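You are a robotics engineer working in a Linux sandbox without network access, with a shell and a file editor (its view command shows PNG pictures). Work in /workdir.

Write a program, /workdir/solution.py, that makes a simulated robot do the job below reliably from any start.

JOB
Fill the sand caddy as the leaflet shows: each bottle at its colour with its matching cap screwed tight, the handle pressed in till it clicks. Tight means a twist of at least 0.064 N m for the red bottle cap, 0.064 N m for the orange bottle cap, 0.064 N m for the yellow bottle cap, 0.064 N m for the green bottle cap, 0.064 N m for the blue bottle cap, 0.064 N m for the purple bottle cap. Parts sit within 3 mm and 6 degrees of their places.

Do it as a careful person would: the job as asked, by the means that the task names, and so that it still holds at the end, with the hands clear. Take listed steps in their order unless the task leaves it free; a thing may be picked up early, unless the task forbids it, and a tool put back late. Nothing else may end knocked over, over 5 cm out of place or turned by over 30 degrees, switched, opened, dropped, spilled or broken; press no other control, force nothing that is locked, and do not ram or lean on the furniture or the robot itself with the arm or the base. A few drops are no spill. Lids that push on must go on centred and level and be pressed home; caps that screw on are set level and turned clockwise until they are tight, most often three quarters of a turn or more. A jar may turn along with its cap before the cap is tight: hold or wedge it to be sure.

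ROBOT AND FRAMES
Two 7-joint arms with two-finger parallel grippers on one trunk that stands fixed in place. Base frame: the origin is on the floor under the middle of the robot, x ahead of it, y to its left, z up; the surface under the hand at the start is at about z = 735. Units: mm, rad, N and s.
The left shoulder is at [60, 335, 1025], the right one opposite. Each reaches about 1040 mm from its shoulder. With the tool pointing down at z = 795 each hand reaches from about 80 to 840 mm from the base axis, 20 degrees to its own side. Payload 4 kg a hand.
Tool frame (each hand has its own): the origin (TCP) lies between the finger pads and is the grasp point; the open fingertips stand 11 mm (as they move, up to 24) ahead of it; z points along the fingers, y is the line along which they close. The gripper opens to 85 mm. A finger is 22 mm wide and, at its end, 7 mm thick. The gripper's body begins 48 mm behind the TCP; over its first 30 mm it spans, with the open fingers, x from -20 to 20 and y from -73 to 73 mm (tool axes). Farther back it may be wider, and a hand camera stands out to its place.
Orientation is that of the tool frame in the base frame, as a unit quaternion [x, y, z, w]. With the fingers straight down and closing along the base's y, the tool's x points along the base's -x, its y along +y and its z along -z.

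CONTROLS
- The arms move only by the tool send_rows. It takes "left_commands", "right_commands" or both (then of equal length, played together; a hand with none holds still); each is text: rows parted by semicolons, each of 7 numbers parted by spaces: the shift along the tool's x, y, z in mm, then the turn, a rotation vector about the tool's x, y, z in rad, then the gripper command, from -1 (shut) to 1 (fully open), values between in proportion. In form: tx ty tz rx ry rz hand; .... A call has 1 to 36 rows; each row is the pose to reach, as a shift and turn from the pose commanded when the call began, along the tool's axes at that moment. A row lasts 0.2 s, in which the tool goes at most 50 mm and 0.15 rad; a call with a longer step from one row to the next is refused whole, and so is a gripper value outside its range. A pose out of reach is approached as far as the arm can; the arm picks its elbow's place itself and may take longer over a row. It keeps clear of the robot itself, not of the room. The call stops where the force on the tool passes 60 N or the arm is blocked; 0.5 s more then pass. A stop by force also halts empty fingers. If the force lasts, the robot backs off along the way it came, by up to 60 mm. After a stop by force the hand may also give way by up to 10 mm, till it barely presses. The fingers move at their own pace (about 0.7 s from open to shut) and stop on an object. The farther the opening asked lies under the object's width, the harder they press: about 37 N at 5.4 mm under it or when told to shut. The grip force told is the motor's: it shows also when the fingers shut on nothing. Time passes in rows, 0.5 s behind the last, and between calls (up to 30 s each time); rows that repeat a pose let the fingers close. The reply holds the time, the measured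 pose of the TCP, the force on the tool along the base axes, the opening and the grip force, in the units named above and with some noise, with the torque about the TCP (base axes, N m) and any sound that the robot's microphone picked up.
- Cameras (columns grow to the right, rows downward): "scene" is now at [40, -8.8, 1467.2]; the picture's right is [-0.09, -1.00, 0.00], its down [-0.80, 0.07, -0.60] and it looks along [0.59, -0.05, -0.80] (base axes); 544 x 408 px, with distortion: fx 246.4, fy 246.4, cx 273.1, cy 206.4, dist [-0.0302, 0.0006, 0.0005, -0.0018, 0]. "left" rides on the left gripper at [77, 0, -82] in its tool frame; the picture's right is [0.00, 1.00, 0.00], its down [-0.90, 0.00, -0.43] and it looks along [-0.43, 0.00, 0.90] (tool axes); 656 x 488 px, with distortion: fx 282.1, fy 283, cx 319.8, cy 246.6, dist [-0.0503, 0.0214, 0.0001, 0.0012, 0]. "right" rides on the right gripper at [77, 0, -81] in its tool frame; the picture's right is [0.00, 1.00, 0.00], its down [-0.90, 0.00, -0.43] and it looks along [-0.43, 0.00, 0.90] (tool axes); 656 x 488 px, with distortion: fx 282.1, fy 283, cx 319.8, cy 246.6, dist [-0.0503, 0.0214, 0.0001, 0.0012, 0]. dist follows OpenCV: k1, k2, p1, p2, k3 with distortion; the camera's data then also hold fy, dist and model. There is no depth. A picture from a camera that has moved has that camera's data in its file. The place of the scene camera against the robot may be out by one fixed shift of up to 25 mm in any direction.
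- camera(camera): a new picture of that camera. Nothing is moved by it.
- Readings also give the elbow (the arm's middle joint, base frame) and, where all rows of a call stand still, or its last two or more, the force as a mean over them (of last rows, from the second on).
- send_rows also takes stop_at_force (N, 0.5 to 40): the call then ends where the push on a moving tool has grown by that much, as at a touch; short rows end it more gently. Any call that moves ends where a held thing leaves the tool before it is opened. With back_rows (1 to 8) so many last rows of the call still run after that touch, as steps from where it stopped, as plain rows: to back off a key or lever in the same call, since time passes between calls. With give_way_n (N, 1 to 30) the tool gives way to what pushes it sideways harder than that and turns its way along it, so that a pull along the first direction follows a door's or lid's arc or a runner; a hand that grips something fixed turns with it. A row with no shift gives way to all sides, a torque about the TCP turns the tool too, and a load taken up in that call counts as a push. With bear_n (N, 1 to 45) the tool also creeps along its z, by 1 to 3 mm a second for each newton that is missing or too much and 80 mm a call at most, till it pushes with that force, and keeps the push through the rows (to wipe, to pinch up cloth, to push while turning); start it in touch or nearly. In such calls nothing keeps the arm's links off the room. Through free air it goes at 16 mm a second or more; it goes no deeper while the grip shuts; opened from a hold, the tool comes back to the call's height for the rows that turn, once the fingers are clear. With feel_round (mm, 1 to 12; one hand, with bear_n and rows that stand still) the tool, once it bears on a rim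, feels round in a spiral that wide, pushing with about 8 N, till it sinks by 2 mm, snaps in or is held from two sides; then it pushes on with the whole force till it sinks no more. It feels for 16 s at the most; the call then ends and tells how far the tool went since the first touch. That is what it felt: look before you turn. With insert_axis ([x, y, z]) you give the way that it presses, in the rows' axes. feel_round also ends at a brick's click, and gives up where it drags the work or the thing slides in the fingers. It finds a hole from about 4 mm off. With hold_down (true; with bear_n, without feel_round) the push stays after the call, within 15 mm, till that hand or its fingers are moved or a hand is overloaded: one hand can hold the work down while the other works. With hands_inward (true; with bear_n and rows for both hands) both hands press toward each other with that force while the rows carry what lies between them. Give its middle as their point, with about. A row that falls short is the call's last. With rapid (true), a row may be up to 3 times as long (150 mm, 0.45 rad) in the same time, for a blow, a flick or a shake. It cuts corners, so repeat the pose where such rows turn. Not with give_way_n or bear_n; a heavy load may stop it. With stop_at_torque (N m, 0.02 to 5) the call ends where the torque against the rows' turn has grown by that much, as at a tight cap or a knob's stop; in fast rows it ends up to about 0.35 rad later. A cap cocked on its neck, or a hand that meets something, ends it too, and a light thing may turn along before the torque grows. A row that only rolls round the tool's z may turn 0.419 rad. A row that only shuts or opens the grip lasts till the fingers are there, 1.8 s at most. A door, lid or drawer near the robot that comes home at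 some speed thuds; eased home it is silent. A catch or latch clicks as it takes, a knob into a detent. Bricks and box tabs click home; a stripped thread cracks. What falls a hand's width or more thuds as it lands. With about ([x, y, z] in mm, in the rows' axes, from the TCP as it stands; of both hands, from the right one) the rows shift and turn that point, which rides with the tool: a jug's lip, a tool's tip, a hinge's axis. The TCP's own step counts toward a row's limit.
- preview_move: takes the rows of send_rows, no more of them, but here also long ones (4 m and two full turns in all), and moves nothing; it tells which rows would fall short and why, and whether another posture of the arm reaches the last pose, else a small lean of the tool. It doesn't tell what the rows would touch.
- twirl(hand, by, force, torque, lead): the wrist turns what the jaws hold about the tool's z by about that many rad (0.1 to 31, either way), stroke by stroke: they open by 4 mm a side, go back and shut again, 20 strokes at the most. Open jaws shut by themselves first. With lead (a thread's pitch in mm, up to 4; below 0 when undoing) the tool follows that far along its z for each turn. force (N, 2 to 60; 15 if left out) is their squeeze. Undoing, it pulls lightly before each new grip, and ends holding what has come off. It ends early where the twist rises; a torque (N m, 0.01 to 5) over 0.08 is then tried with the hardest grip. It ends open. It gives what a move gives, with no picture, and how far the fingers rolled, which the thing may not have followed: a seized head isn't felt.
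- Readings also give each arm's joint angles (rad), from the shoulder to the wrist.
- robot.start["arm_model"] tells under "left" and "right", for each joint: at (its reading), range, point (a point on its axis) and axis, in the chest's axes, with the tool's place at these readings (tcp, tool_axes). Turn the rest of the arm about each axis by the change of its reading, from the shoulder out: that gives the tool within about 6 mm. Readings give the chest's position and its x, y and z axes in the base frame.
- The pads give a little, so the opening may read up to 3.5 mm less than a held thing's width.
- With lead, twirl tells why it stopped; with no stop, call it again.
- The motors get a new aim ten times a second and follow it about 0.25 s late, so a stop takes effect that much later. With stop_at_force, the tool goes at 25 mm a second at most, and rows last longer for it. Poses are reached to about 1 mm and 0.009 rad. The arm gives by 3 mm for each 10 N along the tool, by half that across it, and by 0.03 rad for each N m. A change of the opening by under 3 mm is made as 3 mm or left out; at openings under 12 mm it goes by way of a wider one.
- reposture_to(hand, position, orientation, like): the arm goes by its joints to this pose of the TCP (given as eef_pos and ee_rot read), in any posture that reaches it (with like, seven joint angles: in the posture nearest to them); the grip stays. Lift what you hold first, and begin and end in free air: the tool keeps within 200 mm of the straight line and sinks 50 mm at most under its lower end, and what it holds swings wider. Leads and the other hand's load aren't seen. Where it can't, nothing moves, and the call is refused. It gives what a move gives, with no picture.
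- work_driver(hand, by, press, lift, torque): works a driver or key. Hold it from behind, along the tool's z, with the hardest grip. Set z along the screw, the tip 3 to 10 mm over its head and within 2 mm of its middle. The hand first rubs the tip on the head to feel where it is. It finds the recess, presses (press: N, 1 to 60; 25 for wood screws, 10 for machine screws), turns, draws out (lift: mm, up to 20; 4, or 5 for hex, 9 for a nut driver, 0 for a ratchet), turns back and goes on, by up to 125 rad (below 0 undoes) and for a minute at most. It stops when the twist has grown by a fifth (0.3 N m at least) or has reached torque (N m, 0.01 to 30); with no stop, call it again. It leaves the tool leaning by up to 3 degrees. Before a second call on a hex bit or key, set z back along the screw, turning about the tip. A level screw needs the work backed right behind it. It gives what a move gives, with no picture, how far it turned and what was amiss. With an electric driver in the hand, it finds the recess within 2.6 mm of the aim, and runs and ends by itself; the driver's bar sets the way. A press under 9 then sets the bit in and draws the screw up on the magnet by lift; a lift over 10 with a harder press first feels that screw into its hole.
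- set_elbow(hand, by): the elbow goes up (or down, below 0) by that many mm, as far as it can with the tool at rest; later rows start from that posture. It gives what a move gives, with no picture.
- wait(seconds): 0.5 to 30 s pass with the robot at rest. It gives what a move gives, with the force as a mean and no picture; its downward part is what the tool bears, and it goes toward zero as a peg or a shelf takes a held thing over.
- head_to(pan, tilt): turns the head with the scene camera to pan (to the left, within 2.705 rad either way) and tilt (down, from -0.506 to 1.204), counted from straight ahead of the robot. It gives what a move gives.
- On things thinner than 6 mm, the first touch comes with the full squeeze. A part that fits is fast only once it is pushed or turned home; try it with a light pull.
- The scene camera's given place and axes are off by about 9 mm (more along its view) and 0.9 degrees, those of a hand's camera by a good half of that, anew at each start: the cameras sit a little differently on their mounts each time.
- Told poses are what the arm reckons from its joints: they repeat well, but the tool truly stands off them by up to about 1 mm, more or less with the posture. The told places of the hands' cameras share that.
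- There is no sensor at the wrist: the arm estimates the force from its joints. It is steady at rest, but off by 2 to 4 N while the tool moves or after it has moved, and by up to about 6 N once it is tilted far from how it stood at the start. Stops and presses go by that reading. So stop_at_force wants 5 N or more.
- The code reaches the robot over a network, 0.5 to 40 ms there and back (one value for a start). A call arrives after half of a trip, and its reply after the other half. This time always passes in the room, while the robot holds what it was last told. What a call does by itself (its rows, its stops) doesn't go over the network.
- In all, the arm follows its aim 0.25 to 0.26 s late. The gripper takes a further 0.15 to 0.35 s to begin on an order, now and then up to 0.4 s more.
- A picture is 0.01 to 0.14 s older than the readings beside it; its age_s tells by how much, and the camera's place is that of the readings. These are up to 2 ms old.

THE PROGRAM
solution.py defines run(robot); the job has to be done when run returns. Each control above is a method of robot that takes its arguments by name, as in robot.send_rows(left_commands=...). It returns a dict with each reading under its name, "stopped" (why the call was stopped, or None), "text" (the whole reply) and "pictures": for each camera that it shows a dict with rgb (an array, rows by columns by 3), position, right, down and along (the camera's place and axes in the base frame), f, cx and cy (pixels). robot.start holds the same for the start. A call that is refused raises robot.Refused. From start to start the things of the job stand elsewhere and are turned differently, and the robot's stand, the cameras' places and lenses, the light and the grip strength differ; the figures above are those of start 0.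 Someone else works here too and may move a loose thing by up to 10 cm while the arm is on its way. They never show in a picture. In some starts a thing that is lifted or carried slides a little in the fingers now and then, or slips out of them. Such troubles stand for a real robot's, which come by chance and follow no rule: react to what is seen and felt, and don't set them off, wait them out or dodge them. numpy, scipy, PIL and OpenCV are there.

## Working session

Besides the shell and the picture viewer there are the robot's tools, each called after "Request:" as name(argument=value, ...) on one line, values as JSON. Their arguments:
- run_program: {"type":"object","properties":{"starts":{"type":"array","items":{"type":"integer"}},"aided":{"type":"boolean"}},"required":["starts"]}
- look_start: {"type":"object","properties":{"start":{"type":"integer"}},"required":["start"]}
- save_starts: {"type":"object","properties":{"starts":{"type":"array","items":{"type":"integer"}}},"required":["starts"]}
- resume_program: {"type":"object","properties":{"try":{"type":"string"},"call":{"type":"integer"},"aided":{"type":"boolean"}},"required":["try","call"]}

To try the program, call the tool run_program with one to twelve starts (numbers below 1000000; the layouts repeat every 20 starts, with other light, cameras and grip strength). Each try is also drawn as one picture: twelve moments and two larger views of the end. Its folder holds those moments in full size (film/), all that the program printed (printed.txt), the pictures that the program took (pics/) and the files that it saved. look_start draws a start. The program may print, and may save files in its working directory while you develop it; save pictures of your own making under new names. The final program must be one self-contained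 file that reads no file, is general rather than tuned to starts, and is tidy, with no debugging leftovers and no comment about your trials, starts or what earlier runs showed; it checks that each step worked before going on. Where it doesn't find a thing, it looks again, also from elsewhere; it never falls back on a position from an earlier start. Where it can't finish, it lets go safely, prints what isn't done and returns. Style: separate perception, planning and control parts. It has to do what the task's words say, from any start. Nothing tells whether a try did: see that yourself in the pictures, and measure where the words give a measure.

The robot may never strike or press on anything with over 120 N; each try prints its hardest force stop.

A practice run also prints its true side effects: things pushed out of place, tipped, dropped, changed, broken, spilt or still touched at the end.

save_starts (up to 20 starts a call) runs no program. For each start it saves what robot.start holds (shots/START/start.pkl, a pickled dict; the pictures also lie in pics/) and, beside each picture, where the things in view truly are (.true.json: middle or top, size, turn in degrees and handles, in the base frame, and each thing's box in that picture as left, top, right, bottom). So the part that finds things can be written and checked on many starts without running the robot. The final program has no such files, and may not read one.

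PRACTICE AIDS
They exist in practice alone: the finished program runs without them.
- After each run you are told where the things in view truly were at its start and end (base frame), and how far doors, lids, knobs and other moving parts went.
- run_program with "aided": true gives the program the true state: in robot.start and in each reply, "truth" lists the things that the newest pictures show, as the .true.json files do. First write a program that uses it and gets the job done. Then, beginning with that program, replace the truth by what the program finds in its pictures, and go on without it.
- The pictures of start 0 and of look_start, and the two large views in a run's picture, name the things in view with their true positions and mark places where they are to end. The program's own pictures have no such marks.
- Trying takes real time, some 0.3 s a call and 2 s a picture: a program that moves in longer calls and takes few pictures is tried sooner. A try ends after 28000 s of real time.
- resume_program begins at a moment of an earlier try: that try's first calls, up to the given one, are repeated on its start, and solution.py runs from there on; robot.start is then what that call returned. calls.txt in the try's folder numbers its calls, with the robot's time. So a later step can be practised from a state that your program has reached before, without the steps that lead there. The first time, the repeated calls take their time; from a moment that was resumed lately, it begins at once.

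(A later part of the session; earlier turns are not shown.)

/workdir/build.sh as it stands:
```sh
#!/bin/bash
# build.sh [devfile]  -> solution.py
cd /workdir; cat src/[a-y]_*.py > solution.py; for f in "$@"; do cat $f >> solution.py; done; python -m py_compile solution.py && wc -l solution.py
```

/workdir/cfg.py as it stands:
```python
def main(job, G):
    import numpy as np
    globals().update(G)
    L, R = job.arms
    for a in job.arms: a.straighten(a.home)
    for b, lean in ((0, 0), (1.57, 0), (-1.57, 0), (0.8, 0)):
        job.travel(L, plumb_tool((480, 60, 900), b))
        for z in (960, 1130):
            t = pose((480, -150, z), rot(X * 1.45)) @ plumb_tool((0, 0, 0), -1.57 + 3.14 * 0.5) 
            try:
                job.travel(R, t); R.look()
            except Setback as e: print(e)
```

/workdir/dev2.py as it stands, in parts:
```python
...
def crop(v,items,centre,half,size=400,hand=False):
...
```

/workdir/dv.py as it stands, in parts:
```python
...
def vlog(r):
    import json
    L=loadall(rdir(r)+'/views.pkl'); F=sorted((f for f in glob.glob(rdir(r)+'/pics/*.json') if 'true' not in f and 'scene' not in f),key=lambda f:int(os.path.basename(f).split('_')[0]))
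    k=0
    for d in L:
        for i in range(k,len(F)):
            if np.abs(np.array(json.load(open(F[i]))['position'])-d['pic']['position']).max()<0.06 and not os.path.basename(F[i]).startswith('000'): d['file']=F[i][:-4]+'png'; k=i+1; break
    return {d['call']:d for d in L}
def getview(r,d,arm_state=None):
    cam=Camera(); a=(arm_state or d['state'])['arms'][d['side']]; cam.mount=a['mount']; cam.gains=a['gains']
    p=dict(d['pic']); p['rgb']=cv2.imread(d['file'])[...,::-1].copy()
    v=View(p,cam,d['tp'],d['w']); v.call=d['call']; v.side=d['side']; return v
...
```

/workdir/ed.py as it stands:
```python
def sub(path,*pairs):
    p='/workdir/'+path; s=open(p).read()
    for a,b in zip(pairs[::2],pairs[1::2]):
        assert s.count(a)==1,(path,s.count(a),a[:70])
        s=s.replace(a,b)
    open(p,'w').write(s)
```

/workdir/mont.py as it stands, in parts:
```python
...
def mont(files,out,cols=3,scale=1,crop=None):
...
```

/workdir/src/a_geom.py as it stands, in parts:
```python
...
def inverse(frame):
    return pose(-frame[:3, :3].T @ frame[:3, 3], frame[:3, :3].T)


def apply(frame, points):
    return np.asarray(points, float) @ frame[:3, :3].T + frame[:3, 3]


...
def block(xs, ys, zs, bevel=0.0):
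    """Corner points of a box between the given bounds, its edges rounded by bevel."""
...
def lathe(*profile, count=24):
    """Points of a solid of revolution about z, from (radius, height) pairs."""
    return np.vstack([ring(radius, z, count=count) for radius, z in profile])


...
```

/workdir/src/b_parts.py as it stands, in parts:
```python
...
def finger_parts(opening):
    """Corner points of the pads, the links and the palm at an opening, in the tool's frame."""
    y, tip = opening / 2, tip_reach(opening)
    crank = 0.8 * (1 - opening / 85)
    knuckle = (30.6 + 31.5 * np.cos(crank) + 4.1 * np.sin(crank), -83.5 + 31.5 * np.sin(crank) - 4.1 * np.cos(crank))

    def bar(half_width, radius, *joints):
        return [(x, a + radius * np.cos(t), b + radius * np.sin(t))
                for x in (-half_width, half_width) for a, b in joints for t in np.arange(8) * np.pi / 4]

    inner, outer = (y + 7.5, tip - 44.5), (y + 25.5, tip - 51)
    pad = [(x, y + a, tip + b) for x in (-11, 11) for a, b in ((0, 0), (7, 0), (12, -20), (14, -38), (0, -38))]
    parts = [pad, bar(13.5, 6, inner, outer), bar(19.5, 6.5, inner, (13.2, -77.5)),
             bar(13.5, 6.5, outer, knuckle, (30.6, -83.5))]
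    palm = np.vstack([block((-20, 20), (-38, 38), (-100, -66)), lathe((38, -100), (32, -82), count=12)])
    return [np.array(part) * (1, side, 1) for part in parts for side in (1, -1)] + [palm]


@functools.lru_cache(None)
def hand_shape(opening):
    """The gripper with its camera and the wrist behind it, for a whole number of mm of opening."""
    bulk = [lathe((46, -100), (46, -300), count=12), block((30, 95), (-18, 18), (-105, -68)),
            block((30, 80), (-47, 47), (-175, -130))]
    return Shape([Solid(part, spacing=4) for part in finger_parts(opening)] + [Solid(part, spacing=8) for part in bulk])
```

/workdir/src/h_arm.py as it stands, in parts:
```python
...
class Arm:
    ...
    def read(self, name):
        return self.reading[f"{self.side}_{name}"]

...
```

View /workdir/v/a.png

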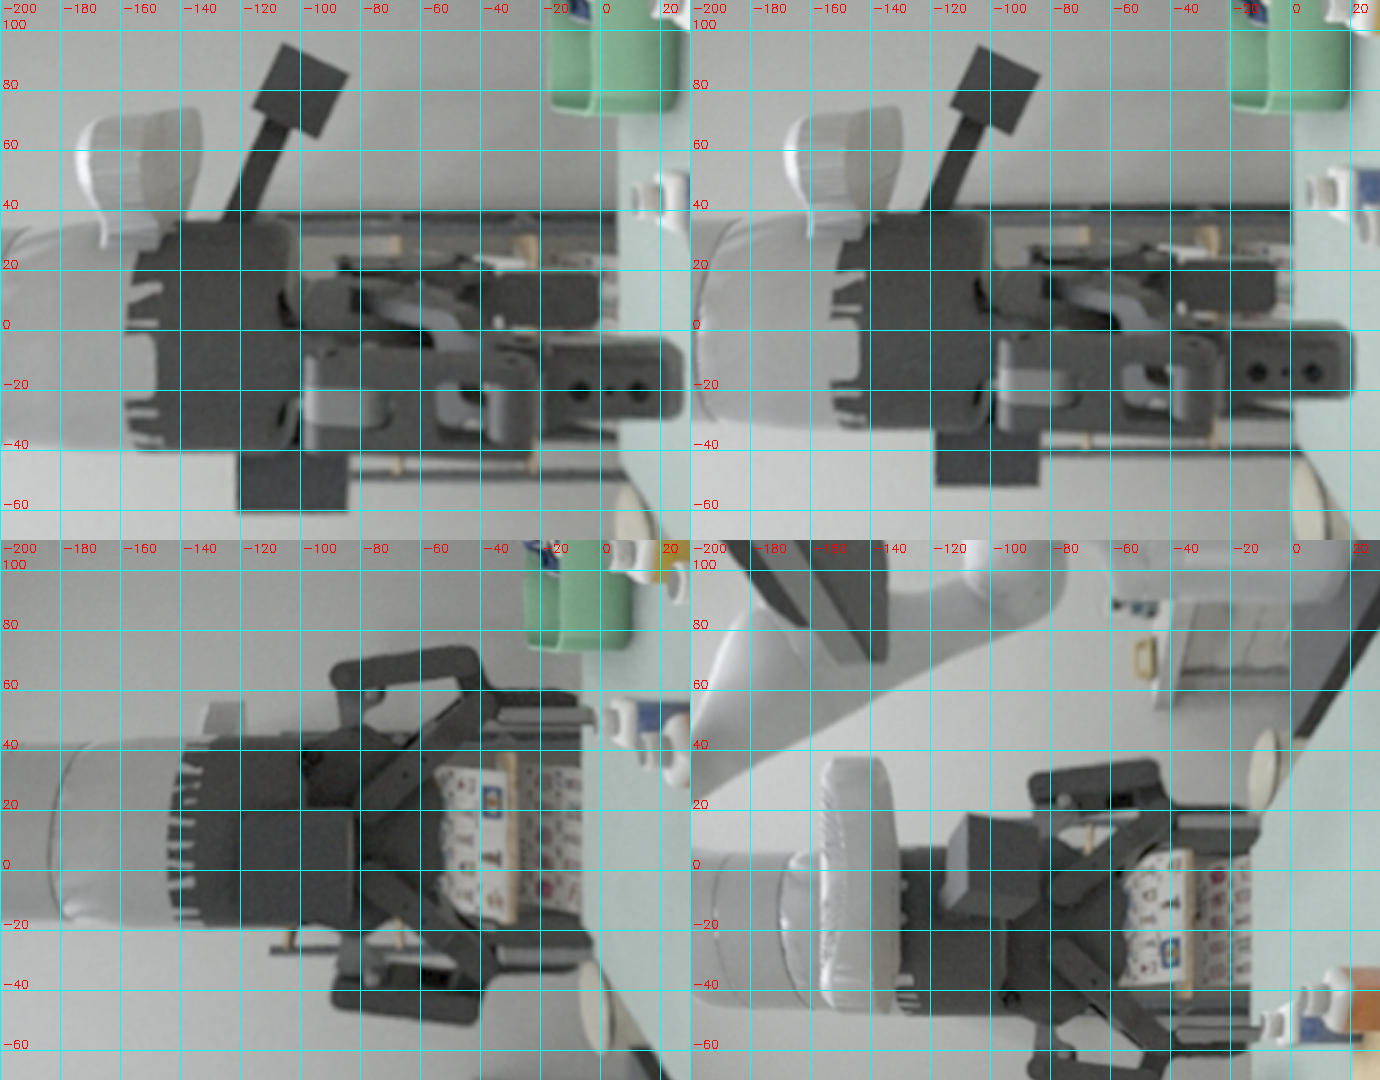

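```bash
cd /workdir; python - <<'EOF'
from ed import sub
sub('src/b_parts.py','''    palm = np.vstack([block((-20, 20), (-38, 38), (-100, -66)), lathe((38, -100), (32, -82), count=12)])
''','''    palm = block((-20, 20), (-38, 38), (-103, -66))
''',
'''    bulk = [lathe((46, -100), (46, -300), count=12), block((30, 95), (-18, 18), (-105, -68)),
            block((30, 80), (-47, 47), (-175, -130))]
''','''    camera = np.vstack([block((62, 96), (-17, 17), (-116, -83)), block((30, 35), (-6, 6), (-126, -114))])
    bulk = [lathe((38, -102), (46, -300), count=12), camera, block((30, 76), (-46, 46), (-173, -131)),
            block((-53, -19), (-19, 19), (-119, -83))]
''','@functools.lru_cache(None)\ndef hand_shape','@functools.lru_cache(32)\ndef hand_shape')
EOF
echo "" > cfg.py; ./build.sh hook.py; free -m
```

```text
1992 solution.py
               total        used        free      shared  buff/cache   available
Mem:            3984         348        3530          13         325        3636
Swap:              0           0           0
```

Request:
run_program(starts=[40,41,42,43,45,49,54,57,59], aided=true)

```text
start 40: the program ran to its end; ended at 1196 s after 523 calls; force stops 0; side effects: none; picture: runs/014_start40/film.png
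truly, at the start (base frame, mm): sand caddy middle [532.0, -5.0, 749.0], turned -3.0 degrees; red sand bottle middle [650.0, 264.0, 782.0], turned 33.0 degrees; orange sand bottle middle [517.0, 173.0, 782.0], turned -90.0 degrees; yellow sand bottle middle [572.0, 273.0, 782.0], turned -27.0 degrees; green sand bottle middle [696.0, 188.0, 782.0], turned -5.0 degrees; blue sand bottle middle [504.0, 284.0, 782.0], turned 14.0 degrees; purple sand bottle middle [595.0, 173.0, 782.0], turned -90.0 degrees; white sand funnel middle [641.0, -202.0, 776.0], turned 167.0 degrees; pink sand spoon middle [670.0, -250.0, 797.0], turned -90.0 degrees; teal sand brush middle [670.0, -290.0, 799.0], turned -90.0 degrees; red bottle cap middle [516.0, -247.0, 753.0], turned -86.0 degrees; orange bottle cap middle [581.0, -336.0, 753.0], turned -90.0 degrees; yellow bottle cap middle [536.0, -183.0, 753.0], turned -48.0 degrees; green bottle cap middle [483.0, -192.0, 753.0], turned 83.0 degrees; blue bottle cap middle [515.0, -336.0, 753.0], turned -90.0 degrees; purple bottle cap middle [581.0, -289.0, 753.0], turned 119.0 degrees
truly, at the end (base frame, mm): sand caddy middle [532.0, -5.0, 749.0], turned -3.0 degrees; red sand bottle middle [469.0, 51.0, 780.0], turned -5.0 degrees; orange sand bottle middle [535.0, 47.0, 780.0], turned -92.0 degrees; yellow sand bottle middle [601.0, 43.0, 780.0], turned -2.0 degrees; green sand bottle middle [463.0, -53.0, 780.0], turned -4.0 degrees; blue sand bottle middle [529.0, -57.0, 780.0], turned -3.0 degrees; purple sand bottle middle [595.0, -61.0, 780.0], turned -92.0 degrees; white sand funnel middle [467.0, -1.0, 773.0], turned -152.0 degrees; pink sand spoon middle [584.0, -8.0, 791.0], turned -174.0 degrees; teal sand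 brush middle [617.0, -10.0, 793.0], turned -153.0 degrees; red bottle cap middle [469.0, 51.0, 812.0], turned -61.0 degrees; orange bottle cap middle [535.0, 47.0, 812.0], turned -2.0 degrees; yellow bottle cap middle [601.0, 43.0, 812.0], turned -19.0 degrees; green bottle cap middle [463.0, -53.0, 812.0], turned 109.0 degrees; blue bottle cap middle [529.0, -57.0, 812.0], turned -63.0 degrees; purple bottle cap middle [595.0, -61.0, 812.0], turned 147.0 degrees
[9] Trying to get the bearings of the left camera: the caddy is not to be seen.
[146] Trying to put in the orange cap: the orange cap was not where it had been.
[211] Trying to put in the green bottle: the green bottle left the left hand.
[231] Trying to put in the green bottle: the green bottle left the left hand.
[283] Trying to put in the blue bottle: the blue bottle left the left hand.
[329] Trying to put in the purple bottle: the purple bottle caught on the rim.
[444] Trying to put in the spoon: the spoon is not in its place.
[523] The caddy is filled.

start 41: the program ran to its end; ended at 971 s after 442 calls; force stops 0; side effects: caddy blue cap is still touched; picture: runs/014_start41/film.png
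truly, at the start (base frame, mm): sand caddy middle [715.0, -48.0, 749.0], turned 81.0 degrees; red sand bottle middle [803.0, 206.0, 782.0], turned -5.0 degrees; orange sand bottle middle [604.0, 176.0, 782.0], turned -162.0 degrees; yellow sand bottle middle [695.0, 207.0, 782.0], turned -90.0 degrees; green sand bottle middle [750.0, 102.0, 782.0], turned -2.0 degrees; blue sand bottle middle [621.0, 239.0, 782.0], turned 150.0 degrees; purple sand bottle middle [695.0, 123.0, 782.0], turned -90.0 degrees; white sand funnel middle [745.0, -250.0, 776.0], turned -5.0 degrees; pink sand spoon middle [770.0, -300.0, 797.0], turned -90.0 degrees; teal sand brush middle [770.0, -340.0, 799.0], turned -90.0 degrees; red bottle cap middle [615.0, -320.0, 753.0], turned -90.0 degrees; orange bottle cap middle [684.0, -399.0, 753.0], turned 11.0 degrees; yellow bottle cap middle [681.0, -254.0, 753.0], turned -90.0 degrees; green bottle cap middle [601.0, -254.0, 753.0], turned 135.0 degrees; blue bottle cap middle [615.0, -386.0, 753.0], turned -90.0 degrees; purple bottle cap middle [681.0, -320.0, 753.0], turned -90.0 degrees
truly, at the end (base frame, mm): sand caddy middle [515.0, -29.0, 749.0], turned 81.0 degrees; red sand bottle middle [453.0, -86.0, 780.0], turned -10.0 degrees; orange sand bottle middle [464.0, -21.0, 780.0], turned 170.0 degrees; yellow sand bottle middle [474.0, 45.0, 780.0], turned -100.0 degrees; green sand bottle middle [556.0, -102.0, 780.0], turned -8.0 degrees; blue sand bottle middle [567.0, -38.0, 780.0], turned 171.0 degrees; purple sand bottle middle [578.0, 28.0, 780.0], turned -99.0 degrees; white sand funnel middle [688.0, -285.0, 757.0], turned -25.0 degrees; pink sand spoon middle [770.0, -300.0, 797.0], turned -90.0 degrees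; teal sand brush middle [770.0, -340.0, 799.0], turned -90.0 degrees; red bottle cap middle [453.0, -86.0, 812.0], turned -55.0 degrees; orange bottle cap middle [464.0, -21.0, 812.0], turned 46.0 degrees; yellow bottle cap middle [474.0, 45.0, 812.0], turned -73.0 degrees; green bottle cap middle [556.0, -102.0, 812.0], turned 142.0 degrees; blue bottle cap middle [568.0, -35.0, 846.0], turned 126.0 degrees; purple bottle cap middle [681.0, -321.0, 753.0], turned -89.0 degrees
[95] Trying to put in the red bottle: the caddy was not where it had been.
[109] Trying to put in the red bottle: the caddy was not where it had been.
[126] Trying to put in the orange bottle: the caddy was not where it had been.
[135] Trying to put in the orange bottle: the caddy was not where it had been.
[144] Trying to put in the orange bottle: the caddy was not where it had been.
[157] Trying to put in the orange bottle: the caddy was not where it had been.
[178] Trying to put in the yellow bottle: the caddy was not where it had been.
[228] Trying to put in the yellow cap: the yellow cap was not where it had been.
[279] Trying to put in the green bottle: the green bottle caught on the rim.
[377] Trying to put in the blue cap: the blue cap caught on the rim.
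[384] Trying to put in the blue cap: the blue cap caught on the rim.
[391] Trying to put in the blue cap: the blue cap caught on the rim.
[398] Trying to put in the blue cap: the blue cap caught on the rim.
[405] Trying to put in the blue cap: the blue cap caught on the rim.
[412] Trying to put in the blue cap: the blue cap caught on the rim.
[419] Trying to put in the blue cap: the blue cap caught on the rim.
[426] Trying to put in the blue cap: the blue cap caught on the rim.
[435] Trying to put in the blue cap: the blue cap caught on the rim.
[442] Trying to put in the blue cap: the blue cap caught on the rim.
[442] Trying to lay down what is held: no room to lay the blue cap down.
[442] Trying to lay down what is held: no room to lay the blue cap down.
[442] Gave up: could not lay down what is held.
[442] Not done: blue cap, purple cap, brush, spoon, funnel, handle.

start 42: the program ran to its end; ended at 997 s after 399 calls; force stops 0; side effects: none; picture: runs/014_start42/film.png
truly, at the start (base frame, mm): sand caddy middle [595.0, -27.0, 749.0], turned -81.0 degrees; red sand bottle middle [661.0, 226.0, 782.0], turned 1.0 degrees; orange sand bottle middle [502.0, 134.0, 782.0], turned 94.0 degrees; yellow sand bottle middle [595.0, 257.0, 782.0], turned -90.0 degrees; green sand bottle middle [711.0, 77.0, 752.0], turned 129.0 degrees; blue sand bottle middle [511.0, 292.0, 782.0], turned 81.0 degrees; purple sand bottle middle [566.0, 162.0, 782.0], turned 154.0 degrees; white sand funnel middle [695.0, -190.0, 776.0], turned -70.0 degrees; pink sand spoon middle [670.0, -250.0, 797.0], turned -90.0 degrees; teal sand brush middle [670.0, -290.0, 799.0], turned -90.0 degrees; red bottle cap middle [515.0, -270.0, 753.0], turned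 -90.0 degrees; orange bottle cap middle [567.0, -320.0, 753.0], turned 65.0 degrees; yellow bottle cap middle [619.0, -201.0, 753.0], turned -19.0 degrees; green bottle cap middle [525.0, -179.0, 753.0], turned 169.0 degrees; blue bottle cap middle [515.0, -336.0, 753.0], turned -90.0 degrees; purple bottle cap middle [609.0, -261.0, 753.0], turned 54.0 degrees
truly, at the end (base frame, mm): sand caddy middle [535.0, -8.0, 749.0], turned -84.0 degrees; red sand bottle middle [580.0, 64.0, 780.0], turned 7.0 degrees; orange sand bottle middle [586.0, -2.0, 780.0], turned 97.0 degrees; yellow sand bottle middle [593.0, -68.0, 780.0], turned -84.0 degrees; green sand bottle middle [477.0, 52.0, 780.0], turned 7.0 degrees; blue sand bottle middle [483.0, -13.0, 780.0], turned 98.0 degrees; purple sand bottle middle [490.0, -78.0, 780.0], turned 95.0 degrees; white sand funnel middle [529.0, 59.0, 773.0], turned -49.0 degrees; pink sand spoon middle [541.0, -59.0, 791.0], turned -83.0 degrees; teal sand brush middle [544.0, -93.0, 793.0], turned -147.0 degrees; red bottle cap middle [580.0, 64.0, 812.0], turned -68.0 degrees; orange bottle cap middle [586.0, -2.0, 812.0], turned 102.0 degrees; yellow bottle cap middle [593.0, -68.0, 812.0], turned -14.0 degrees; green bottle cap middle [477.0, 52.0, 812.0], turned -169.0 degrees; blue bottle cap middle [483.0, -13.0, 812.0], turned -53.0 degrees; purple bottle cap middle [490.0, -78.0, 812.0], turned 74.0 degrees
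[399] The caddy is filled.

start 43: the program ran to its end; ended at 642 s after 284 calls; force stops 0; side effects: none; picture: runs/014_start43/film.png
truly, at the start (base frame, mm): sand caddy middle [646.0, -117.0, 749.0], turned 89.0 degrees; red sand bottle middle [791.0, 181.0, 782.0], turned 121.0 degrees; orange sand bottle middle [646.0, 82.0, 782.0], turned -83.0 degrees; yellow sand bottle middle [694.0, 178.0, 782.0], turned -87.0 degrees; green sand bottle middle [784.0, 101.0, 782.0], turned -31.0 degrees; blue sand bottle middle [586.0, 158.0, 782.0], turned -60.0 degrees; purple sand bottle middle [694.0, 72.0, 782.0], turned -84.0 degrees; white sand funnel middle [738.0, -300.0, 776.0], turned 72.0 degrees; pink sand spoon middle [770.0, -350.0, 797.0], turned -90.0 degrees; teal sand brush middle [770.0, -390.0, 799.0], turned -90.0 degrees; red bottle cap middle [615.0, -370.0, 753.0], turned -90.0 degrees; orange bottle cap middle [682.0, -419.0, 753.0], turned -93.0 degrees; yellow bottle cap middle [678.0, -282.0, 753.0], turned 89.0 degrees; green bottle cap middle [587.0, -313.0, 753.0], turned -67.0 degrees; blue bottle cap middle [617.0, -424.0, 753.0], turned 138.0 degrees; purple bottle cap middle [681.0, -370.0, 753.0], turned -90.0 degrees
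truly, at the end (base frame, mm): sand caddy middle [485.0, -77.0, 749.0], turned 72.0 degrees; red sand bottle middle [415.0, -124.0, 780.0], turned 73.0 degrees; orange sand bottle middle [436.0, -60.0, 780.0], turned -108.0 degrees; yellow sand bottle middle [457.0, 2.0, 780.0], turned -108.0 degrees; green sand bottle middle [784.0, 101.0, 782.0], turned -31.0 degrees; blue sand bottle middle [586.0, 158.0, 782.0], turned -60.0 degrees; purple sand bottle middle [694.0, 72.0, 782.0], turned -84.0 degrees; white sand funnel middle [738.0, -300.0, 776.0], turned 72.0 degrees; pink sand spoon middle [770.0, -350.0, 797.0], turned -90.0 degrees; teal sand brush middle [770.0, -390.0, 799.0], turned -90.0 degrees; red bottle cap middle [415.0, -124.0, 812.0], turned -17.0 degrees; orange bottle cap middle [682.0, -419.0, 753.0], turned -93.0 degrees; yellow bottle cap middle [678.0, -282.0, 753.0], turned 89.0 degrees; green bottle cap middle [587.0, -313.0, 753.0], turned -67.0 degrees; blue bottle cap middle [617.0, -424.0, 753.0], turned 138.0 degrees; purple bottle cap middle [681.0, -370.0, 753.0], turned -90.0 degrees
[152] Trying to put in the orange cap: the orange cap was not where it had been.
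[166] Trying to put in the orange cap: the orange cap was not where it had been.
[180] Trying to put in the orange cap: the orange cap was not where it had been.
[195] Trying to put in the orange cap: the orange cap was not where it had been.
[209] Trying to put in the orange cap: the orange cap was not where it had been.
[223] Trying to put in the orange cap: the orange cap was not where it had been.
[237] Trying to put in the orange cap: the orange cap was not where it had been.
[252] Trying to put in the orange cap: the orange cap was not where it had been.
[267] Trying to put in the orange cap: the orange cap was not where it had been.
[282] Trying to put in the orange cap: the orange cap was not where it had been.
[284] Gave up: could not put in the orange cap.
[284] : orange cap, yellow cap, green bottle, blue bottle, purple bottle, green cap, blue cap, purple cap, brush, spoon, funnel, handle.

start 45: the program ran to its end; ended at 405 s after 232 calls; force stops 0; side effects: caddy red cap is still touched; picture: runs/014_start45/film.png
truly, at the start (base frame, mm): sand caddy middle [600.0, 31.0, 749.0], turned -99.0 degrees; red sand bottle middle [712.0, 330.0, 782.0], turned -156.0 degrees; orange sand bottle middle [551.0, 243.0, 782.0], turned -18.0 degrees; yellow sand bottle middle [652.0, 346.0, 782.0], turned 92.0 degrees; green sand bottle middle [755.0, 248.0, 782.0], turned -171.0 degrees; blue sand bottle middle [577.0, 401.0, 752.0], turned -9.0 degrees; purple sand bottle middle [665.0, 194.0, 782.0], turned 45.0 degrees; white sand funnel middle [720.0, -145.0, 779.0], turned -90.0 degrees; pink sand spoon middle [720.0, -200.0, 797.0], turned -90.0 degrees; teal sand brush middle [720.0, -240.0, 799.0], turned -90.0 degrees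; red bottle cap middle [565.0, -220.0, 753.0], turned -90.0 degrees; orange bottle cap middle [631.0, -286.0, 753.0], turned -90.0 degrees; yellow bottle cap middle [637.0, -136.0, 753.0], turned 13.0 degrees; green bottle cap middle [551.0, -150.0, 753.0], turned 147.0 degrees; blue bottle cap middle [565.0, -286.0, 753.0], turned -90.0 degrees; purple bottle cap middle [667.0, -203.0, 753.0], turned 23.0 degrees
truly, at the end (base frame, mm): sand caddy middle [520.0, 32.0, 749.0], turned -98.0 degrees; red sand bottle middle [581.0, 90.0, 780.0], turned 172.0 degrees; orange sand bottle middle [571.0, 25.0, 780.0], turned -9.0 degrees; yellow sand bottle middle [562.0, -40.0, 780.0], turned 82.0 degrees; green sand bottle middle [755.0, 248.0, 782.0], turned -171.0 degrees; blue sand bottle middle [577.0, 401.0, 752.0], turned -9.0 degrees; purple sand bottle middle [665.0, 194.0, 782.0], turned 45.0 degrees; white sand funnel middle [720.0, -145.0, 779.0], turned -90.0 degrees; pink sand spoon middle [720.0, -200.0, 797.0], turned -90.0 degrees; teal sand brush middle [720.0, -240.0, 799.0], turned -90.0 degrees; red bottle cap middle [581.0, 91.0, 844.0], turned 172.0 degrees; orange bottle cap middle [631.0, -286.0, 753.0], turned -90.0 degrees; yellow bottle cap middle [637.0, -136.0, 753.0], turned 13.0 degrees; green bottle cap middle [551.0, -150.0, 753.0], turned 147.0 degrees; blue bottle cap middle [565.0, -286.0, 753.0], turned -90.0 degrees; purple bottle cap middle [667.0, -203.0, 753.0], turned 23.0 degrees
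[28] Trying to get the bearings of the right camera: the caddy is not to be seen.
[169] Trying to put in the red cap: the red cap caught on the rim.
[176] Trying to put in the red cap: the red cap caught on the rim.
[183] Trying to put in the red cap: the red cap caught on the rim.
[190] Trying to put in the red cap: the red cap caught on the rim.
[197] Trying to put in the red cap: the red cap caught on the rim.
[204] Trying to put in the red cap: the red cap caught on the rim.
[211] Trying to put in the red cap: the red cap caught on the rim.
[218] Trying to put in the red cap: the red cap caught on the rim.
[225] Trying to put in the red cap: the red cap caught on the rim.
[232] Trying to put in the red cap: the red cap caught on the rim.
[232] Trying to lay down what is held: no room to lay the red cap down.
[232] Trying to lay down what is held: no room to lay the red cap down.
[232] Gave up: could not lay down what is held.
[232] , orange cap, yellow cap, green bottle, blue bottle, purple bottle, green cap, blue cap, purple cap, brush, spoon, funnel, handle.

start 49: the program ran to its end; ended at 1074 s after 467 calls; force stops 0; side effects: caddy blue cap is still touched; picture: runs/014_start49/film.png
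truly, at the start (base frame, mm): sand caddy middle [611.0, 38.0, 749.0], turned -160.0 degrees; red sand bottle middle [670.0, 333.0, 782.0], turned -32.0 degrees; orange sand bottle middle [485.0, 257.0, 782.0], turned 73.0 degrees; yellow sand bottle middle [589.0, 347.0, 782.0], turned 92.0 degrees; green sand bottle middle [669.0, 247.0, 782.0], turned 176.0 degrees; blue sand bottle middle [493.0, 349.0, 782.0], turned -1.0 degrees; purple sand bottle middle [582.0, 230.0, 782.0], turned -95.0 degrees; white sand funnel middle [625.0, -146.0, 776.0], turned -65.0 degrees; pink sand spoon middle [670.0, -200.0, 797.0], turned -90.0 degrees; teal sand brush middle [670.0, -240.0, 799.0], turned -90.0 degrees; red bottle cap middle [515.0, -220.0, 753.0], turned -90.0 degrees; orange bottle cap middle [605.0, -290.0, 753.0], turned -135.0 degrees; yellow bottle cap middle [625.0, -205.0, 753.0], turned -10.0 degrees; green bottle cap middle [515.0, -144.0, 753.0], turned -44.0 degrees; blue bottle cap middle [551.0, -303.0, 753.0], turned -163.0 degrees; purple bottle cap middle [581.0, -220.0, 753.0], turned -90.0 degrees
truly, at the end (base frame, mm): sand caddy middle [530.0, 20.0, 749.0], turned -160.0 degrees; red sand bottle middle [610.0, -6.0, 780.0], turned -71.0 degrees; orange sand bottle middle [547.0, -28.0, 780.0], turned 21.0 degrees; yellow sand bottle middle [486.0, -52.0, 780.0], turned 20.0 degrees; green sand bottle middle [574.0, 91.0, 780.0], turned 109.0 degrees; blue sand bottle middle [513.0, 69.0, 780.0], turned -70.0 degrees; purple sand bottle middle [451.0, 47.0, 780.0], turned -160.0 degrees; white sand funnel middle [625.0, -146.0, 776.0], turned -65.0 degrees; pink sand spoon middle [670.0, -200.0, 797.0], turned -90.0 degrees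; teal sand brush middle [670.0, -240.0, 799.0], turned -90.0 degrees; red bottle cap middle [610.0, -6.0, 812.0], turned -70.0 degrees; orange bottle cap middle [547.0, -28.0, 812.0], turned -144.0 degrees; yellow bottle cap middle [486.0, -52.0, 812.0], turned -5.0 degrees; green bottle cap middle [574.0, 91.0, 812.0], turned -25.0 degrees; blue bottle cap middle [512.0, 69.0, 843.0], turned 48.0 degrees; purple bottle cap middle [581.0, -220.0, 753.0], turned -90.0 degrees
[404] Trying to put in the blue cap: the blue cap caught on the rim.
[411] Trying to put in the blue cap: the blue cap caught on the rim.
[418] Trying to put in the blue cap: the blue cap caught on the rim.
[425] Trying to put in the blue cap: the blue cap caught on the rim.
[432] Trying to put in the blue cap: the blue cap caught on the rim.
[439] Trying to put in the blue cap: the blue cap caught on the rim.
[446] Trying to put in the blue cap: the blue cap caught on the rim.
[453] Trying to put in the blue cap: the blue cap caught on the rim.
[460] Trying to put in the blue cap: the blue cap caught on the rim.
[467] Trying to put in the blue cap: the blue cap caught on the rim.
[467] Trying to lay down what is held: no room to lay the blue cap down.
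[467] Trying to lay down what is held: no room to lay the blue cap down.
[467] Gave up: could not lay down what is held.
[467] Not done: blue cap, purple cap, brush, spoon, funnel, handle.

start 54: the program ran to its end; ended at 867 s after 391 calls; force stops 0; side effects: caddy blue cap is still touched; picture: runs/014_start54/film.png
truly, at the start (base frame, mm): sand caddy middle [576.0, -138.0, 749.0], turned -94.0 degrees; red sand bottle middle [650.0, 165.0, 782.0], turned 87.0 degrees; orange sand bottle middle [515.0, 55.0, 782.0], turned -123.0 degrees; yellow sand bottle middle [595.0, 157.0, 782.0], turned -90.0 degrees; green sand bottle middle [636.0, -5.0, 762.0], turned 175.0 degrees; blue sand bottle middle [491.0, 175.0, 782.0], turned 17.0 degrees; purple sand bottle middle [595.0, 73.0, 782.0], turned -90.0 degrees; white sand funnel middle [670.0, -295.0, 779.0], turned -90.0 degrees; pink sand spoon middle [670.0, -350.0, 797.0], turned -90.0 degrees; teal sand brush middle [670.0, -390.0, 799.0], turned -90.0 degrees; red bottle cap middle [515.0, -370.0, 753.0], turned -90.0 degrees; orange bottle cap middle [613.0, -453.0, 753.0], turned -70.0 degrees; yellow bottle cap middle [581.0, -304.0, 753.0], turned -90.0 degrees; green bottle cap middle [506.0, -276.0, 753.0], turned -99.0 degrees; blue bottle cap middle [537.0, -469.0, 753.0], turned -104.0 degrees; purple bottle cap middle [564.0, -384.0, 753.0], turned -35.0 degrees
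truly, at the end (base frame, mm): sand caddy middle [435.0, -119.0, 749.0], turned -94.0 degrees; red sand bottle middle [492.0, -58.0, 780.0], turned 87.0 degrees; orange sand bottle middle [487.0, -123.0, 780.0], turned -93.0 degrees; yellow sand bottle middle [482.0, -189.0, 780.0], turned 177.0 degrees; green sand bottle middle [388.0, -50.0, 780.0], turned -5.0 degrees; blue sand bottle middle [384.0, -116.0, 780.0], turned -94.0 degrees; purple sand bottle middle [379.0, -181.0, 780.0], turned 176.0 degrees; white sand funnel middle [670.0, -295.0, 779.0], turned -90.0 degrees; pink sand spoon middle [670.0, -350.0, 797.0], turned -90.0 degrees; teal sand brush middle [670.0, -390.0, 799.0], turned -90.0 degrees; red bottle cap middle [492.0, -58.0, 812.0], turned -63.0 degrees; orange bottle cap middle [487.0, -123.0, 812.0], turned 2.0 degrees; yellow bottle cap middle [482.0, -189.0, 812.0], turned -62.0 degrees; green bottle cap middle [388.0, -50.0, 812.0], turned -61.0 degrees; blue bottle cap middle [385.0, -115.0, 843.0], turned -52.0 degrees; purple bottle cap middle [564.0, -384.0, 753.0], turned -35.0 degrees
[196] Trying to put in the green bottle: the green bottle was not where it had been.
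[328] Trying to put in the blue cap: the blue cap caught on the rim.
[335] Trying to put in the blue cap: the blue cap caught on the rim.
[342] Trying to put in the blue cap: the blue cap caught on the rim.
[349] Trying to put in the blue cap: the blue cap caught on the rim.
[356] Trying to put in the blue cap: the blue cap caught on the rim.
[363] Trying to put in the blue cap: the blue cap caught on the rim.
[370] Trying to put in the blue cap: the blue cap caught on the rim.
[377] Trying to put in the blue cap: the blue cap caught on the rim.
[384] Trying to put in the blue cap: the blue cap caught on the rim.
[391] Trying to put in the blue cap: the blue cap caught on the rim.
[391] Trying to lay down what is held: no room to lay the blue cap down.
[391] Trying to lay down what is held: no room to lay the blue cap down.
[391] Gave up: could not lay down what is held.
[391] Not done: blue cap, purple cap, brush, spoon, funnel, handle.

start 57: the program ran to its end; ended at 1071 s after 421 calls; force stops 0; side effects: none; picture: runs/014_start57/film.png
truly, at the start (base frame, mm): sand caddy middle [640.0, 17.0, 749.0], turned -89.0 degrees; red sand bottle middle [692.0, 347.0, 782.0], turned 42.0 degrees; orange sand bottle middle [579.0, 200.0, 782.0], turned 132.0 degrees; yellow sand bottle middle [662.0, 288.0, 782.0], turned -1.0 degrees; green sand bottle middle [703.0, 204.0, 782.0], turned -111.0 degrees; blue sand bottle middle [607.0, 324.0, 782.0], turned 44.0 degrees; purple sand bottle middle [646.0, 196.0, 782.0], turned -88.0 degrees; white sand funnel middle [774.0, -151.0, 752.0], turned -80.0 degrees; pink sand spoon middle [720.0, -200.0, 797.0], turned -90.0 degrees; teal sand brush middle [720.0, -240.0, 799.0], turned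 -90.0 degrees; red bottle cap middle [537.0, -203.0, 753.0], turned -153.0 degrees; orange bottle cap middle [659.0, -301.0, 753.0], turned -89.0 degrees; yellow bottle cap middle [631.0, -154.0, 753.0], turned -90.0 degrees; green bottle cap middle [572.0, -123.0, 753.0], turned -18.0 degrees; blue bottle cap middle [565.0, -286.0, 753.0], turned -90.0 degrees; purple bottle cap middle [631.0, -220.0, 753.0], turned -90.0 degrees
truly, at the end (base frame, mm): sand caddy middle [518.0, 19.0, 749.0], turned -91.0 degrees; red sand bottle middle [572.0, 84.0, 780.0], turned -2.0 degrees; orange sand bottle middle [570.0, 18.0, 780.0], turned 179.0 degrees; yellow sand bottle middle [569.0, -48.0, 780.0], turned -1.0 degrees; green sand bottle middle [468.0, 86.0, 780.0], turned -91.0 degrees; blue sand bottle middle [466.0, 20.0, 780.0], turned 90.0 degrees; purple sand bottle middle [465.0, -46.0, 780.0], turned -92.0 degrees; white sand funnel middle [521.0, 85.0, 773.0], turned 25.0 degrees; pink sand spoon middle [517.0, -32.0, 791.0], turned -87.0 degrees; teal sand brush middle [516.0, -66.0, 793.0], turned -151.0 degrees; red bottle cap middle [572.0, 84.0, 812.0], turned -139.0 degrees; orange bottle cap middle [570.0, 18.0, 812.0], turned -17.0 degrees; yellow bottle cap middle [569.0, -48.0, 812.0], turned -76.0 degrees; green bottle cap middle [468.0, 86.0, 812.0], turned -19.0 degrees; blue bottle cap middle [466.0, 20.0, 812.0], turned -45.0 degrees; purple bottle cap middle [465.0, -46.0, 812.0], turned -107.0 degrees
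[421] The caddy is filled.

start 59: the program ran to its end; ended at 784 s after 356 calls; force stops 0; side effects: caddy blue cap is still touched; picture: runs/014_start59/film.png
truly, at the start (base frame, mm): sand caddy middle [534.0, -28.0, 749.0], turned -105.0 degrees; red sand bottle middle [673.0, 257.0, 782.0], turned -90.0 degrees; orange sand bottle middle [517.0, 173.0, 782.0], turned -90.0 degrees; yellow sand bottle middle [582.0, 283.0, 782.0], turned -33.0 degrees; green sand bottle middle [650.0, 176.0, 782.0], turned -93.0 degrees; blue sand bottle middle [489.0, 232.0, 782.0], turned -51.0 degrees; purple sand bottle middle [579.0, 214.0, 782.0], turned 171.0 degrees; white sand funnel middle [722.0, -218.0, 752.0], turned -47.0 degrees; pink sand spoon middle [670.0, -250.0, 797.0], turned -90.0 degrees; teal sand brush middle [670.0, -290.0, 799.0], turned -90.0 degrees; red bottle cap middle [515.0, -270.0, 753.0], turned -90.0 degrees; orange bottle cap middle [593.0, -349.0, 753.0], turned 134.0 degrees; yellow bottle cap middle [606.0, -226.0, 753.0], turned -112.0 degrees; green bottle cap middle [515.0, -204.0, 753.0], turned -90.0 degrees; blue bottle cap middle [515.0, -336.0, 753.0], turned -90.0 degrees; purple bottle cap middle [607.0, -289.0, 753.0], turned -25.0 degrees
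truly, at the end (base frame, mm): sand caddy middle [534.0, -25.0, 749.0], turned -108.0 degrees; red sand bottle middle [603.0, 21.0, 780.0], turned -108.0 degrees; orange sand bottle middle [583.0, -41.0, 780.0], turned -107.0 degrees; yellow sand bottle middle [563.0, -105.0, 780.0], turned -18.0 degrees; green sand bottle middle [505.0, 54.0, 780.0], turned -109.0 degrees; blue sand bottle middle [484.0, -9.0, 780.0], turned -19.0 degrees; purple sand bottle middle [464.0, -71.0, 780.0], turned 161.0 degrees; white sand funnel middle [722.0, -218.0, 752.0], turned -47.0 degrees; pink sand spoon middle [670.0, -250.0, 797.0], turned -90.0 degrees; teal sand brush middle [670.0, -290.0, 799.0], turned -90.0 degrees; red bottle cap middle [603.0, 21.0, 812.0], turned -78.0 degrees; orange bottle cap middle [583.0, -41.0, 812.0], turned 163.0 degrees; yellow bottle cap middle [563.0, -105.0, 812.0], turned -101.0 degrees; green bottle cap middle [505.0, 54.0, 812.0], turned -64.0 degrees; blue bottle cap middle [484.0, -9.0, 843.0], turned 116.0 degrees; purple bottle cap middle [607.0, -289.0, 753.0], turned -25.0 degrees
[291] Trying to put in the blue cap: the blue cap caught on the rim.
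[298] Trying to put in the blue cap: the blue cap caught on the rim.
[305] Trying to put in the blue cap: the blue cap caught on the rim.
[312] Trying to put in the blue cap: the blue cap caught on the rim.
[319] Trying to put in the blue cap: the blue cap caught on the rim.
[328] Trying to put in the blue cap: the blue cap caught on the rim.
[335] Trying to put in the blue cap: the blue cap caught on the rim.
[342] Trying to put in the blue cap: the blue cap caught on the rim.
[349] Trying to put in the blue cap: the blue cap caught on the rim.
[356] Trying to put in the blue cap: the blue cap caught on the rim.
[356] Trying to lay down what is held: no room to lay the blue cap down.
[356] Trying to lay down what is held: no room to lay the blue cap down.
[356] Gave up: could not lay down what is held.
[356] Not done: blue cap, purple cap, brush, spoon, funnel, handle.
```

```bash
cd /workdir; for s in 45 49 54 59 41; do echo == $s; n=$(grep -n -m1 "cap caught" runs/014_start$s/log.txt | cut -d: -f1); sed -n "$((n-12)),$((n+8))p" runs/014_start$s/log.txt | grep -v "picking\|close_on\|~" | cut -c1-150 | sed 's/ caddy .*//' ; done; tail -qn1 runs/014*/log.txt
```

```text
== 45
[ 143  308.4]  hand_over right <relay [420.  -9. 860.] <left [420.  18. 860.] lean90 o44 c0.0>>
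[ 148  320.3]   in_hand -> red cap rating 0.79 moved [0.1 0.3 0.2] turned [-0.   0.1  0. ]
[ 154  332.8]    feel -> short 0.3 f [-1.2  0.7 -1.3]
[ 155  334.4]    grip -> width 28.0 force 29.4
[ 160  348.4]  set_in left <left [580.1  89.7 836.4] lean0 o46 c0.2>
[ 164  356.5]    in_hand -> red cap rating 0.88 moved [-0.5  0.3 -0.4] turned [-0.  -0.5 -0. ]
[ 164  356.5]   line_up -> red cap home [581.4  90.2 836. ]
[ 166  357.4]    in_hand -> red cap rating 0.95 moved [ 0.1 -0.  -0.4] turned [-0.  -0.5 -0. ]
[ 166  357.4]   line_up -> red cap home [581.2  90.4 835.5]
[ 168  359.9]   feel -> short 12.2 f [-0.3 -0.1  0.2]
[ 169  360.6] !! Trying to put in the red cap: the red cap caught on the rim.
[ 169  360.6] install red cap
[ 169  360.6]  set_in left <left [580.3  90.2 835.5] lean1 o46 c0.3>
[ 171  361.4]    in_hand -> red cap rating 0.88 moved [ 0.3  0.1 -0.3] turned [-0.  -0.2 -0. ]
[ 171  361.4]   line_up -> red cap home [581.1  90.5 835.3]
[ 173  362.4]    in_hand -> red cap rating 0.95 moved [ 0.1 -0.1 -0.2] turned [-0.  -0.1 -0. ]
[ 173  362.4]   line_up -> red cap home [580.9  90.6 835.1]
[ 175  364.8]   feel -> short 12.6 f [-0.5 -1.3  1.3]
== 49
[ 379  981.8]  hand_over right <relay [360.  -9. 860.] <left [360.  18. 860.] lean90 o44 c0.0>>
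[ 384  992.9]   in_hand -> blue cap rating 0.79 moved [-0.2 -0.2  0. ] turned [-0.   0.4  0. ]
[ 389 1001.6]    feel -> short 0.6 f [ 2.7  1.4 -0.9]
[ 390 1003.2]    grip -> width 28.5 force 34.9
[ 395 1015.4]  set_in left <left [512.5  69.5 836.4] lean0 o46 c0.2>
[ 399 1023.5]    in_hand -> blue cap rating 0.92 moved [1.9 0.3 0.4] turned [-0.  0.  0.]
[ 399 1023.5]   line_up -> blue cap home [510.7  69.7 836.8]
[ 401 1024.7]    in_hand -> blue cap rating 0.92 moved [0. 0. 0.] turned [-0.  -0.2 -0. ]
[ 401 1024.7]   line_up -> blue cap home [511.   69.7 836.8]
[ 403 1027.3]   feel -> short 13.0 f [1.4 0.9 0.3]
[ 404 1028.0] !! Trying to put in the blue cap: the blue cap caught on the rim.
[ 404 1028.0] install blue cap
[ 404 1028.0]  set_in left <left [510.7  70.3 836.8] lean0 o46 c0.2>
[ 406 1028.9]    in_hand -> blue cap rating 0.94 moved [-0. -0.  0.] turned [-0.  -0.2 -0. ]
[ 406 1028.9]   line_up -> blue cap home [510.8  69.9 836.8]
[ 408 1030.0]    in_hand -> blue cap rating 0.98 moved [-0.1  0.   0.1] turned [-0.  -0.1  0. ]
[ 408 1030.0]   line_up -> blue cap home [511.2  69.7 836.9]
[ 410 1032.5]   feel -> short 13.0 f [1.8 0.3 1.6]
== 54
[ 305  773.9]  hand_over right <relay [420.  -9. 920.] <left [420.  18. 920.] lean90 o44 c0.0>>
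[ 310  785.9]   in_hand -> blue cap rating 0.79 moved [0.5 0.  0.3] turned [-0.   0.8  0. ]
[ 314  793.9]    feel -> short 0.5 f [2.5 4.  1.9]
[ 315  795.5]    grip -> width 28.8 force 33.6
[ 319  806.9]  set_in left <left [ 384.6 -114.7  836.4] lean0 o46 c0.2>
[ 323  814.5]    in_hand -> blue cap rating 0.92 moved [-0.3  0.2  0.1] turned [-0.   0.2  0. ]
[ 323  814.5]   line_up -> blue cap home [ 384.3 -114.7  836.5]
[ 325  815.7]    in_hand -> blue cap rating 0.91 moved [-0.1  0.   0.1] turned [ 0.   0.1 -0. ]
[ 325  815.7]   line_up -> blue cap home [ 384.1 -114.8  836.6]
[ 327  818.2]   feel -> short 13.2 f [ 0.4 -1.8  2.7]
[ 328  818.9] !! Trying to put in the blue cap: the blue cap caught on the rim.
[ 328  818.9] install blue cap
[ 328  818.9]  set_in left <left [ 384.1 -115.4  836.6] lean0 o46 c0.3>
[ 330  819.8]    in_hand -> blue cap rating 0.87 moved [-0.1  0.   0.1] turned [-0.  0.  0.]
[ 330  819.8]   line_up -> blue cap home [ 384.2 -114.9  836.7]
[ 332  820.7]    in_hand -> blue cap rating 0.93 moved [-0. -0.  0.] turned [-0.  -0.1  0. ]
[ 332  820.7]   line_up -> blue cap home [ 384.4 -114.8  836.8]
[ 334  823.4]   feel -> short 13.3 f [-1.3  0.2  2.9]
== 59
[ 266  686.1]  hand_over right <relay [420.  -9. 860.] <left [420.  18. 860.] lean90 o44 c0.0>>
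[ 271  699.0]   in_hand -> blue cap rating 0.86 moved [-0.2  0.1 -0. ] turned [-0.   0.3  0. ]
[ 276  709.1]    feel -> short 0.6 f [-4.7 -4.2  0.1]
[ 277  710.4]    grip -> width 28.8 force 44.2
[ 282  722.9]  set_in left <left [483.7  -9.3 836.4] lean0 o46 c0.2>
[ 286  731.4]    in_hand -> blue cap rating 0.87 moved [-0.4  0.4  0.3] turned [-0.  -0.2 -0. ]
[ 286  731.4]   line_up -> blue cap home [485.1  -9.9 836.7]
[ 288  732.4]    in_hand -> blue cap rating 0.87 moved [-0.1  0.1  0.1] turned [-0.  -0.1 -0. ]
[ 288  732.4]   line_up -> blue cap home [484.5  -9.3 836.8]
[ 290  735.0]   feel -> short 13.3 f [-2.7  1.2  0.2]
[ 291  735.7] !! Trying to put in the blue cap: the blue cap caught on the rim.
[ 291  735.7] install blue cap
[ 291  735.7]  set_in left <left [484.7  -9.  836.8] lean0 o46 c0.3>
[ 293  736.6]    in_hand -> blue cap rating 0.87 moved [-0.2 -0.   0.1] turned [-0.  -0.1 -0. ]
[ 293  736.6]   line_up -> blue cap home [484.5  -8.9 836.9]
[ 295  737.4]    in_hand -> blue cap rating 0.89 moved [-0.  -0.   0.1] turned [-0.  -0.1 -0. ]
[ 295  737.4]   line_up -> blue cap home [484.8  -9.5 837. ]
[ 297  740.0]   feel -> short 12.8 f [-0.8 -0.3  2.2]
== 41
[ 352  870.2]  hand_over right <relay [360.  -9. 860.] <left [360.  18. 860.] lean90 o44 c0.0>>
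[ 357  882.9]   in_hand -> blue cap rating 0.88 moved [-0.4  0.1 -0.6] turned [-0.   0.1  0. ]
[ 362  893.1]    feel -> short 0.7 f [ 2.8 -0.1  2.3]
[ 363  894.7]    grip -> width 27.9 force 31.0
[ 368  906.7]  set_in left <left [565.6 -37.5 836.4] lean0 o46 c0.1>
[ 372  915.8]    in_hand -> blue cap rating 0.80 moved [-0.1  0.2  4.1] turned [-0.   6.7  0. ]
[ 372  915.8]   line_up -> blue cap home [569.6 -37.9 840.3]
[ 374  916.9]    in_hand -> blue cap rating 0.90 moved [-0.   0.   0.5] turned [-0.  -6.5 -0. ]
[ 374  916.9]   line_up -> blue cap home [567.8 -35.6 841. ]
[ 376  920.0]   feel -> short 10.5 f [-0.3 -0.3  1.4]
[ 377  920.7] !! Trying to put in the blue cap: the blue cap caught on the rim.
[ 377  920.7] install blue cap
[ 377  920.7]  set_in left <left [567.2 -36.4 841. ] lean0 o46 c0.0>
[ 379  921.4]    in_hand -> blue cap rating 0.80 moved [-0.9 -0.1 -0.6] turned [-0.  -0.5  0. ]
[ 379  921.4]   line_up -> blue cap home [568.1 -36.7 840.4]
[ 381  922.4]    in_hand -> blue cap rating 0.90 moved [ 0.2  0.  -0.3] turned [-0.  -0.3 -0. ]
[ 381  922.4]   line_up -> blue cap home [567.9 -36.9 840.1]
[ 383  925.3]   feel -> short 9.7 f [ 0.9 -0.7  2.1]
[ 523 1195.6] END cpu 106 mem 214 MB
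[ 442  971.4] END cpu 102 mem 212 MB
[ 399  997.0] END cpu 83 mem 212 MB
[ 284  641.6] END cpu 83 mem 212 MB
[ 232  405.2] END cpu 76 mem 216 MB
[ 467 1074.3] END cpu 133 mem 212 MB
[ 391  866.9] END cpu 92 mem 211 MB
[ 421 1070.6] END cpu 92 mem 212 MB
[ 356  783.9] END cpu 80 mem 213 MB
```

```bash
cd /workdir; cat > q1.py <<'EOF'
exec(open('dv.py').read())
ims=[]
for r,name in (('014_start45','red cap'),('014_start49','blue cap'),('014_start59','blue cap')):
    L=vlog(r); K=[c for c,d in L.items() if d['stack'][-1:]==['survey'] and d['side']=='right'][:5]
    after=[d for c,d in L.items() if c>K[-1] and d['state']['things'][name]['frame'] is not None][0]
    F=after['state']['things'][name]['frame']
    for c in K[:3]: ims.append(crop(getview(r,L[c]),[],apply(F,(0,0,9)),28,260))
    for c,d in L.items():
        if d['stack'][-1:]==['hand_over'] and d['state']['carried']==name:
            v=getview(r,d); a=d['state']['arms']['right']; G=a['aim']@inverse(a['hold'][0]); ims.append(crop(v,[],apply(G,(0,0,9)),28,260))
    d=[d for c,d in L.items() if d['stack'][-1:]==['line_up'] and d['state']['carried']==name][0]; v=getview(r,d); ims.append(crop(v,[],apply(v.tool,(0,0,18)),28,260))
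mont(ims,'v/a.png',6)
EOF
OMP_NUM_THREADS=1 python q1.py; grep -A9 -m1 "install orange cap" runs/014_start43/log.txt | cut -c1-160
```

```text
[ 149  375.5] install orange cap
[ 149  375.5]  pick orange cap
[ 149  375.5]   picking -> (<right [ 682.3 -418.9  770.7] lean0 o46 c0.1> <hold [ 0.  0. 27.] lean0 w29>)
[ 152  379.5]   track -> orange cap False LOST true [ 682. -419.  753.]
[ 152  379.5] !! Trying to put in the orange cap: the orange cap was not where it had been.
[ 152  379.5] install orange cap
[ 152  379.5]  pick orange cap
[ 164  404.2]   survey -> [ 682.3 -418.9  743.7] hints () cpu1.5
[ 164  404.2]   picking -> (<right [ 682.3 -418.8  770.5] lean0 o46 c0.1> <hold [ 0.  0. 27.] lean0 w29>)
[ 166  407.2]   track -> orange cap False LOST true [ 682. -419.  753.]
```

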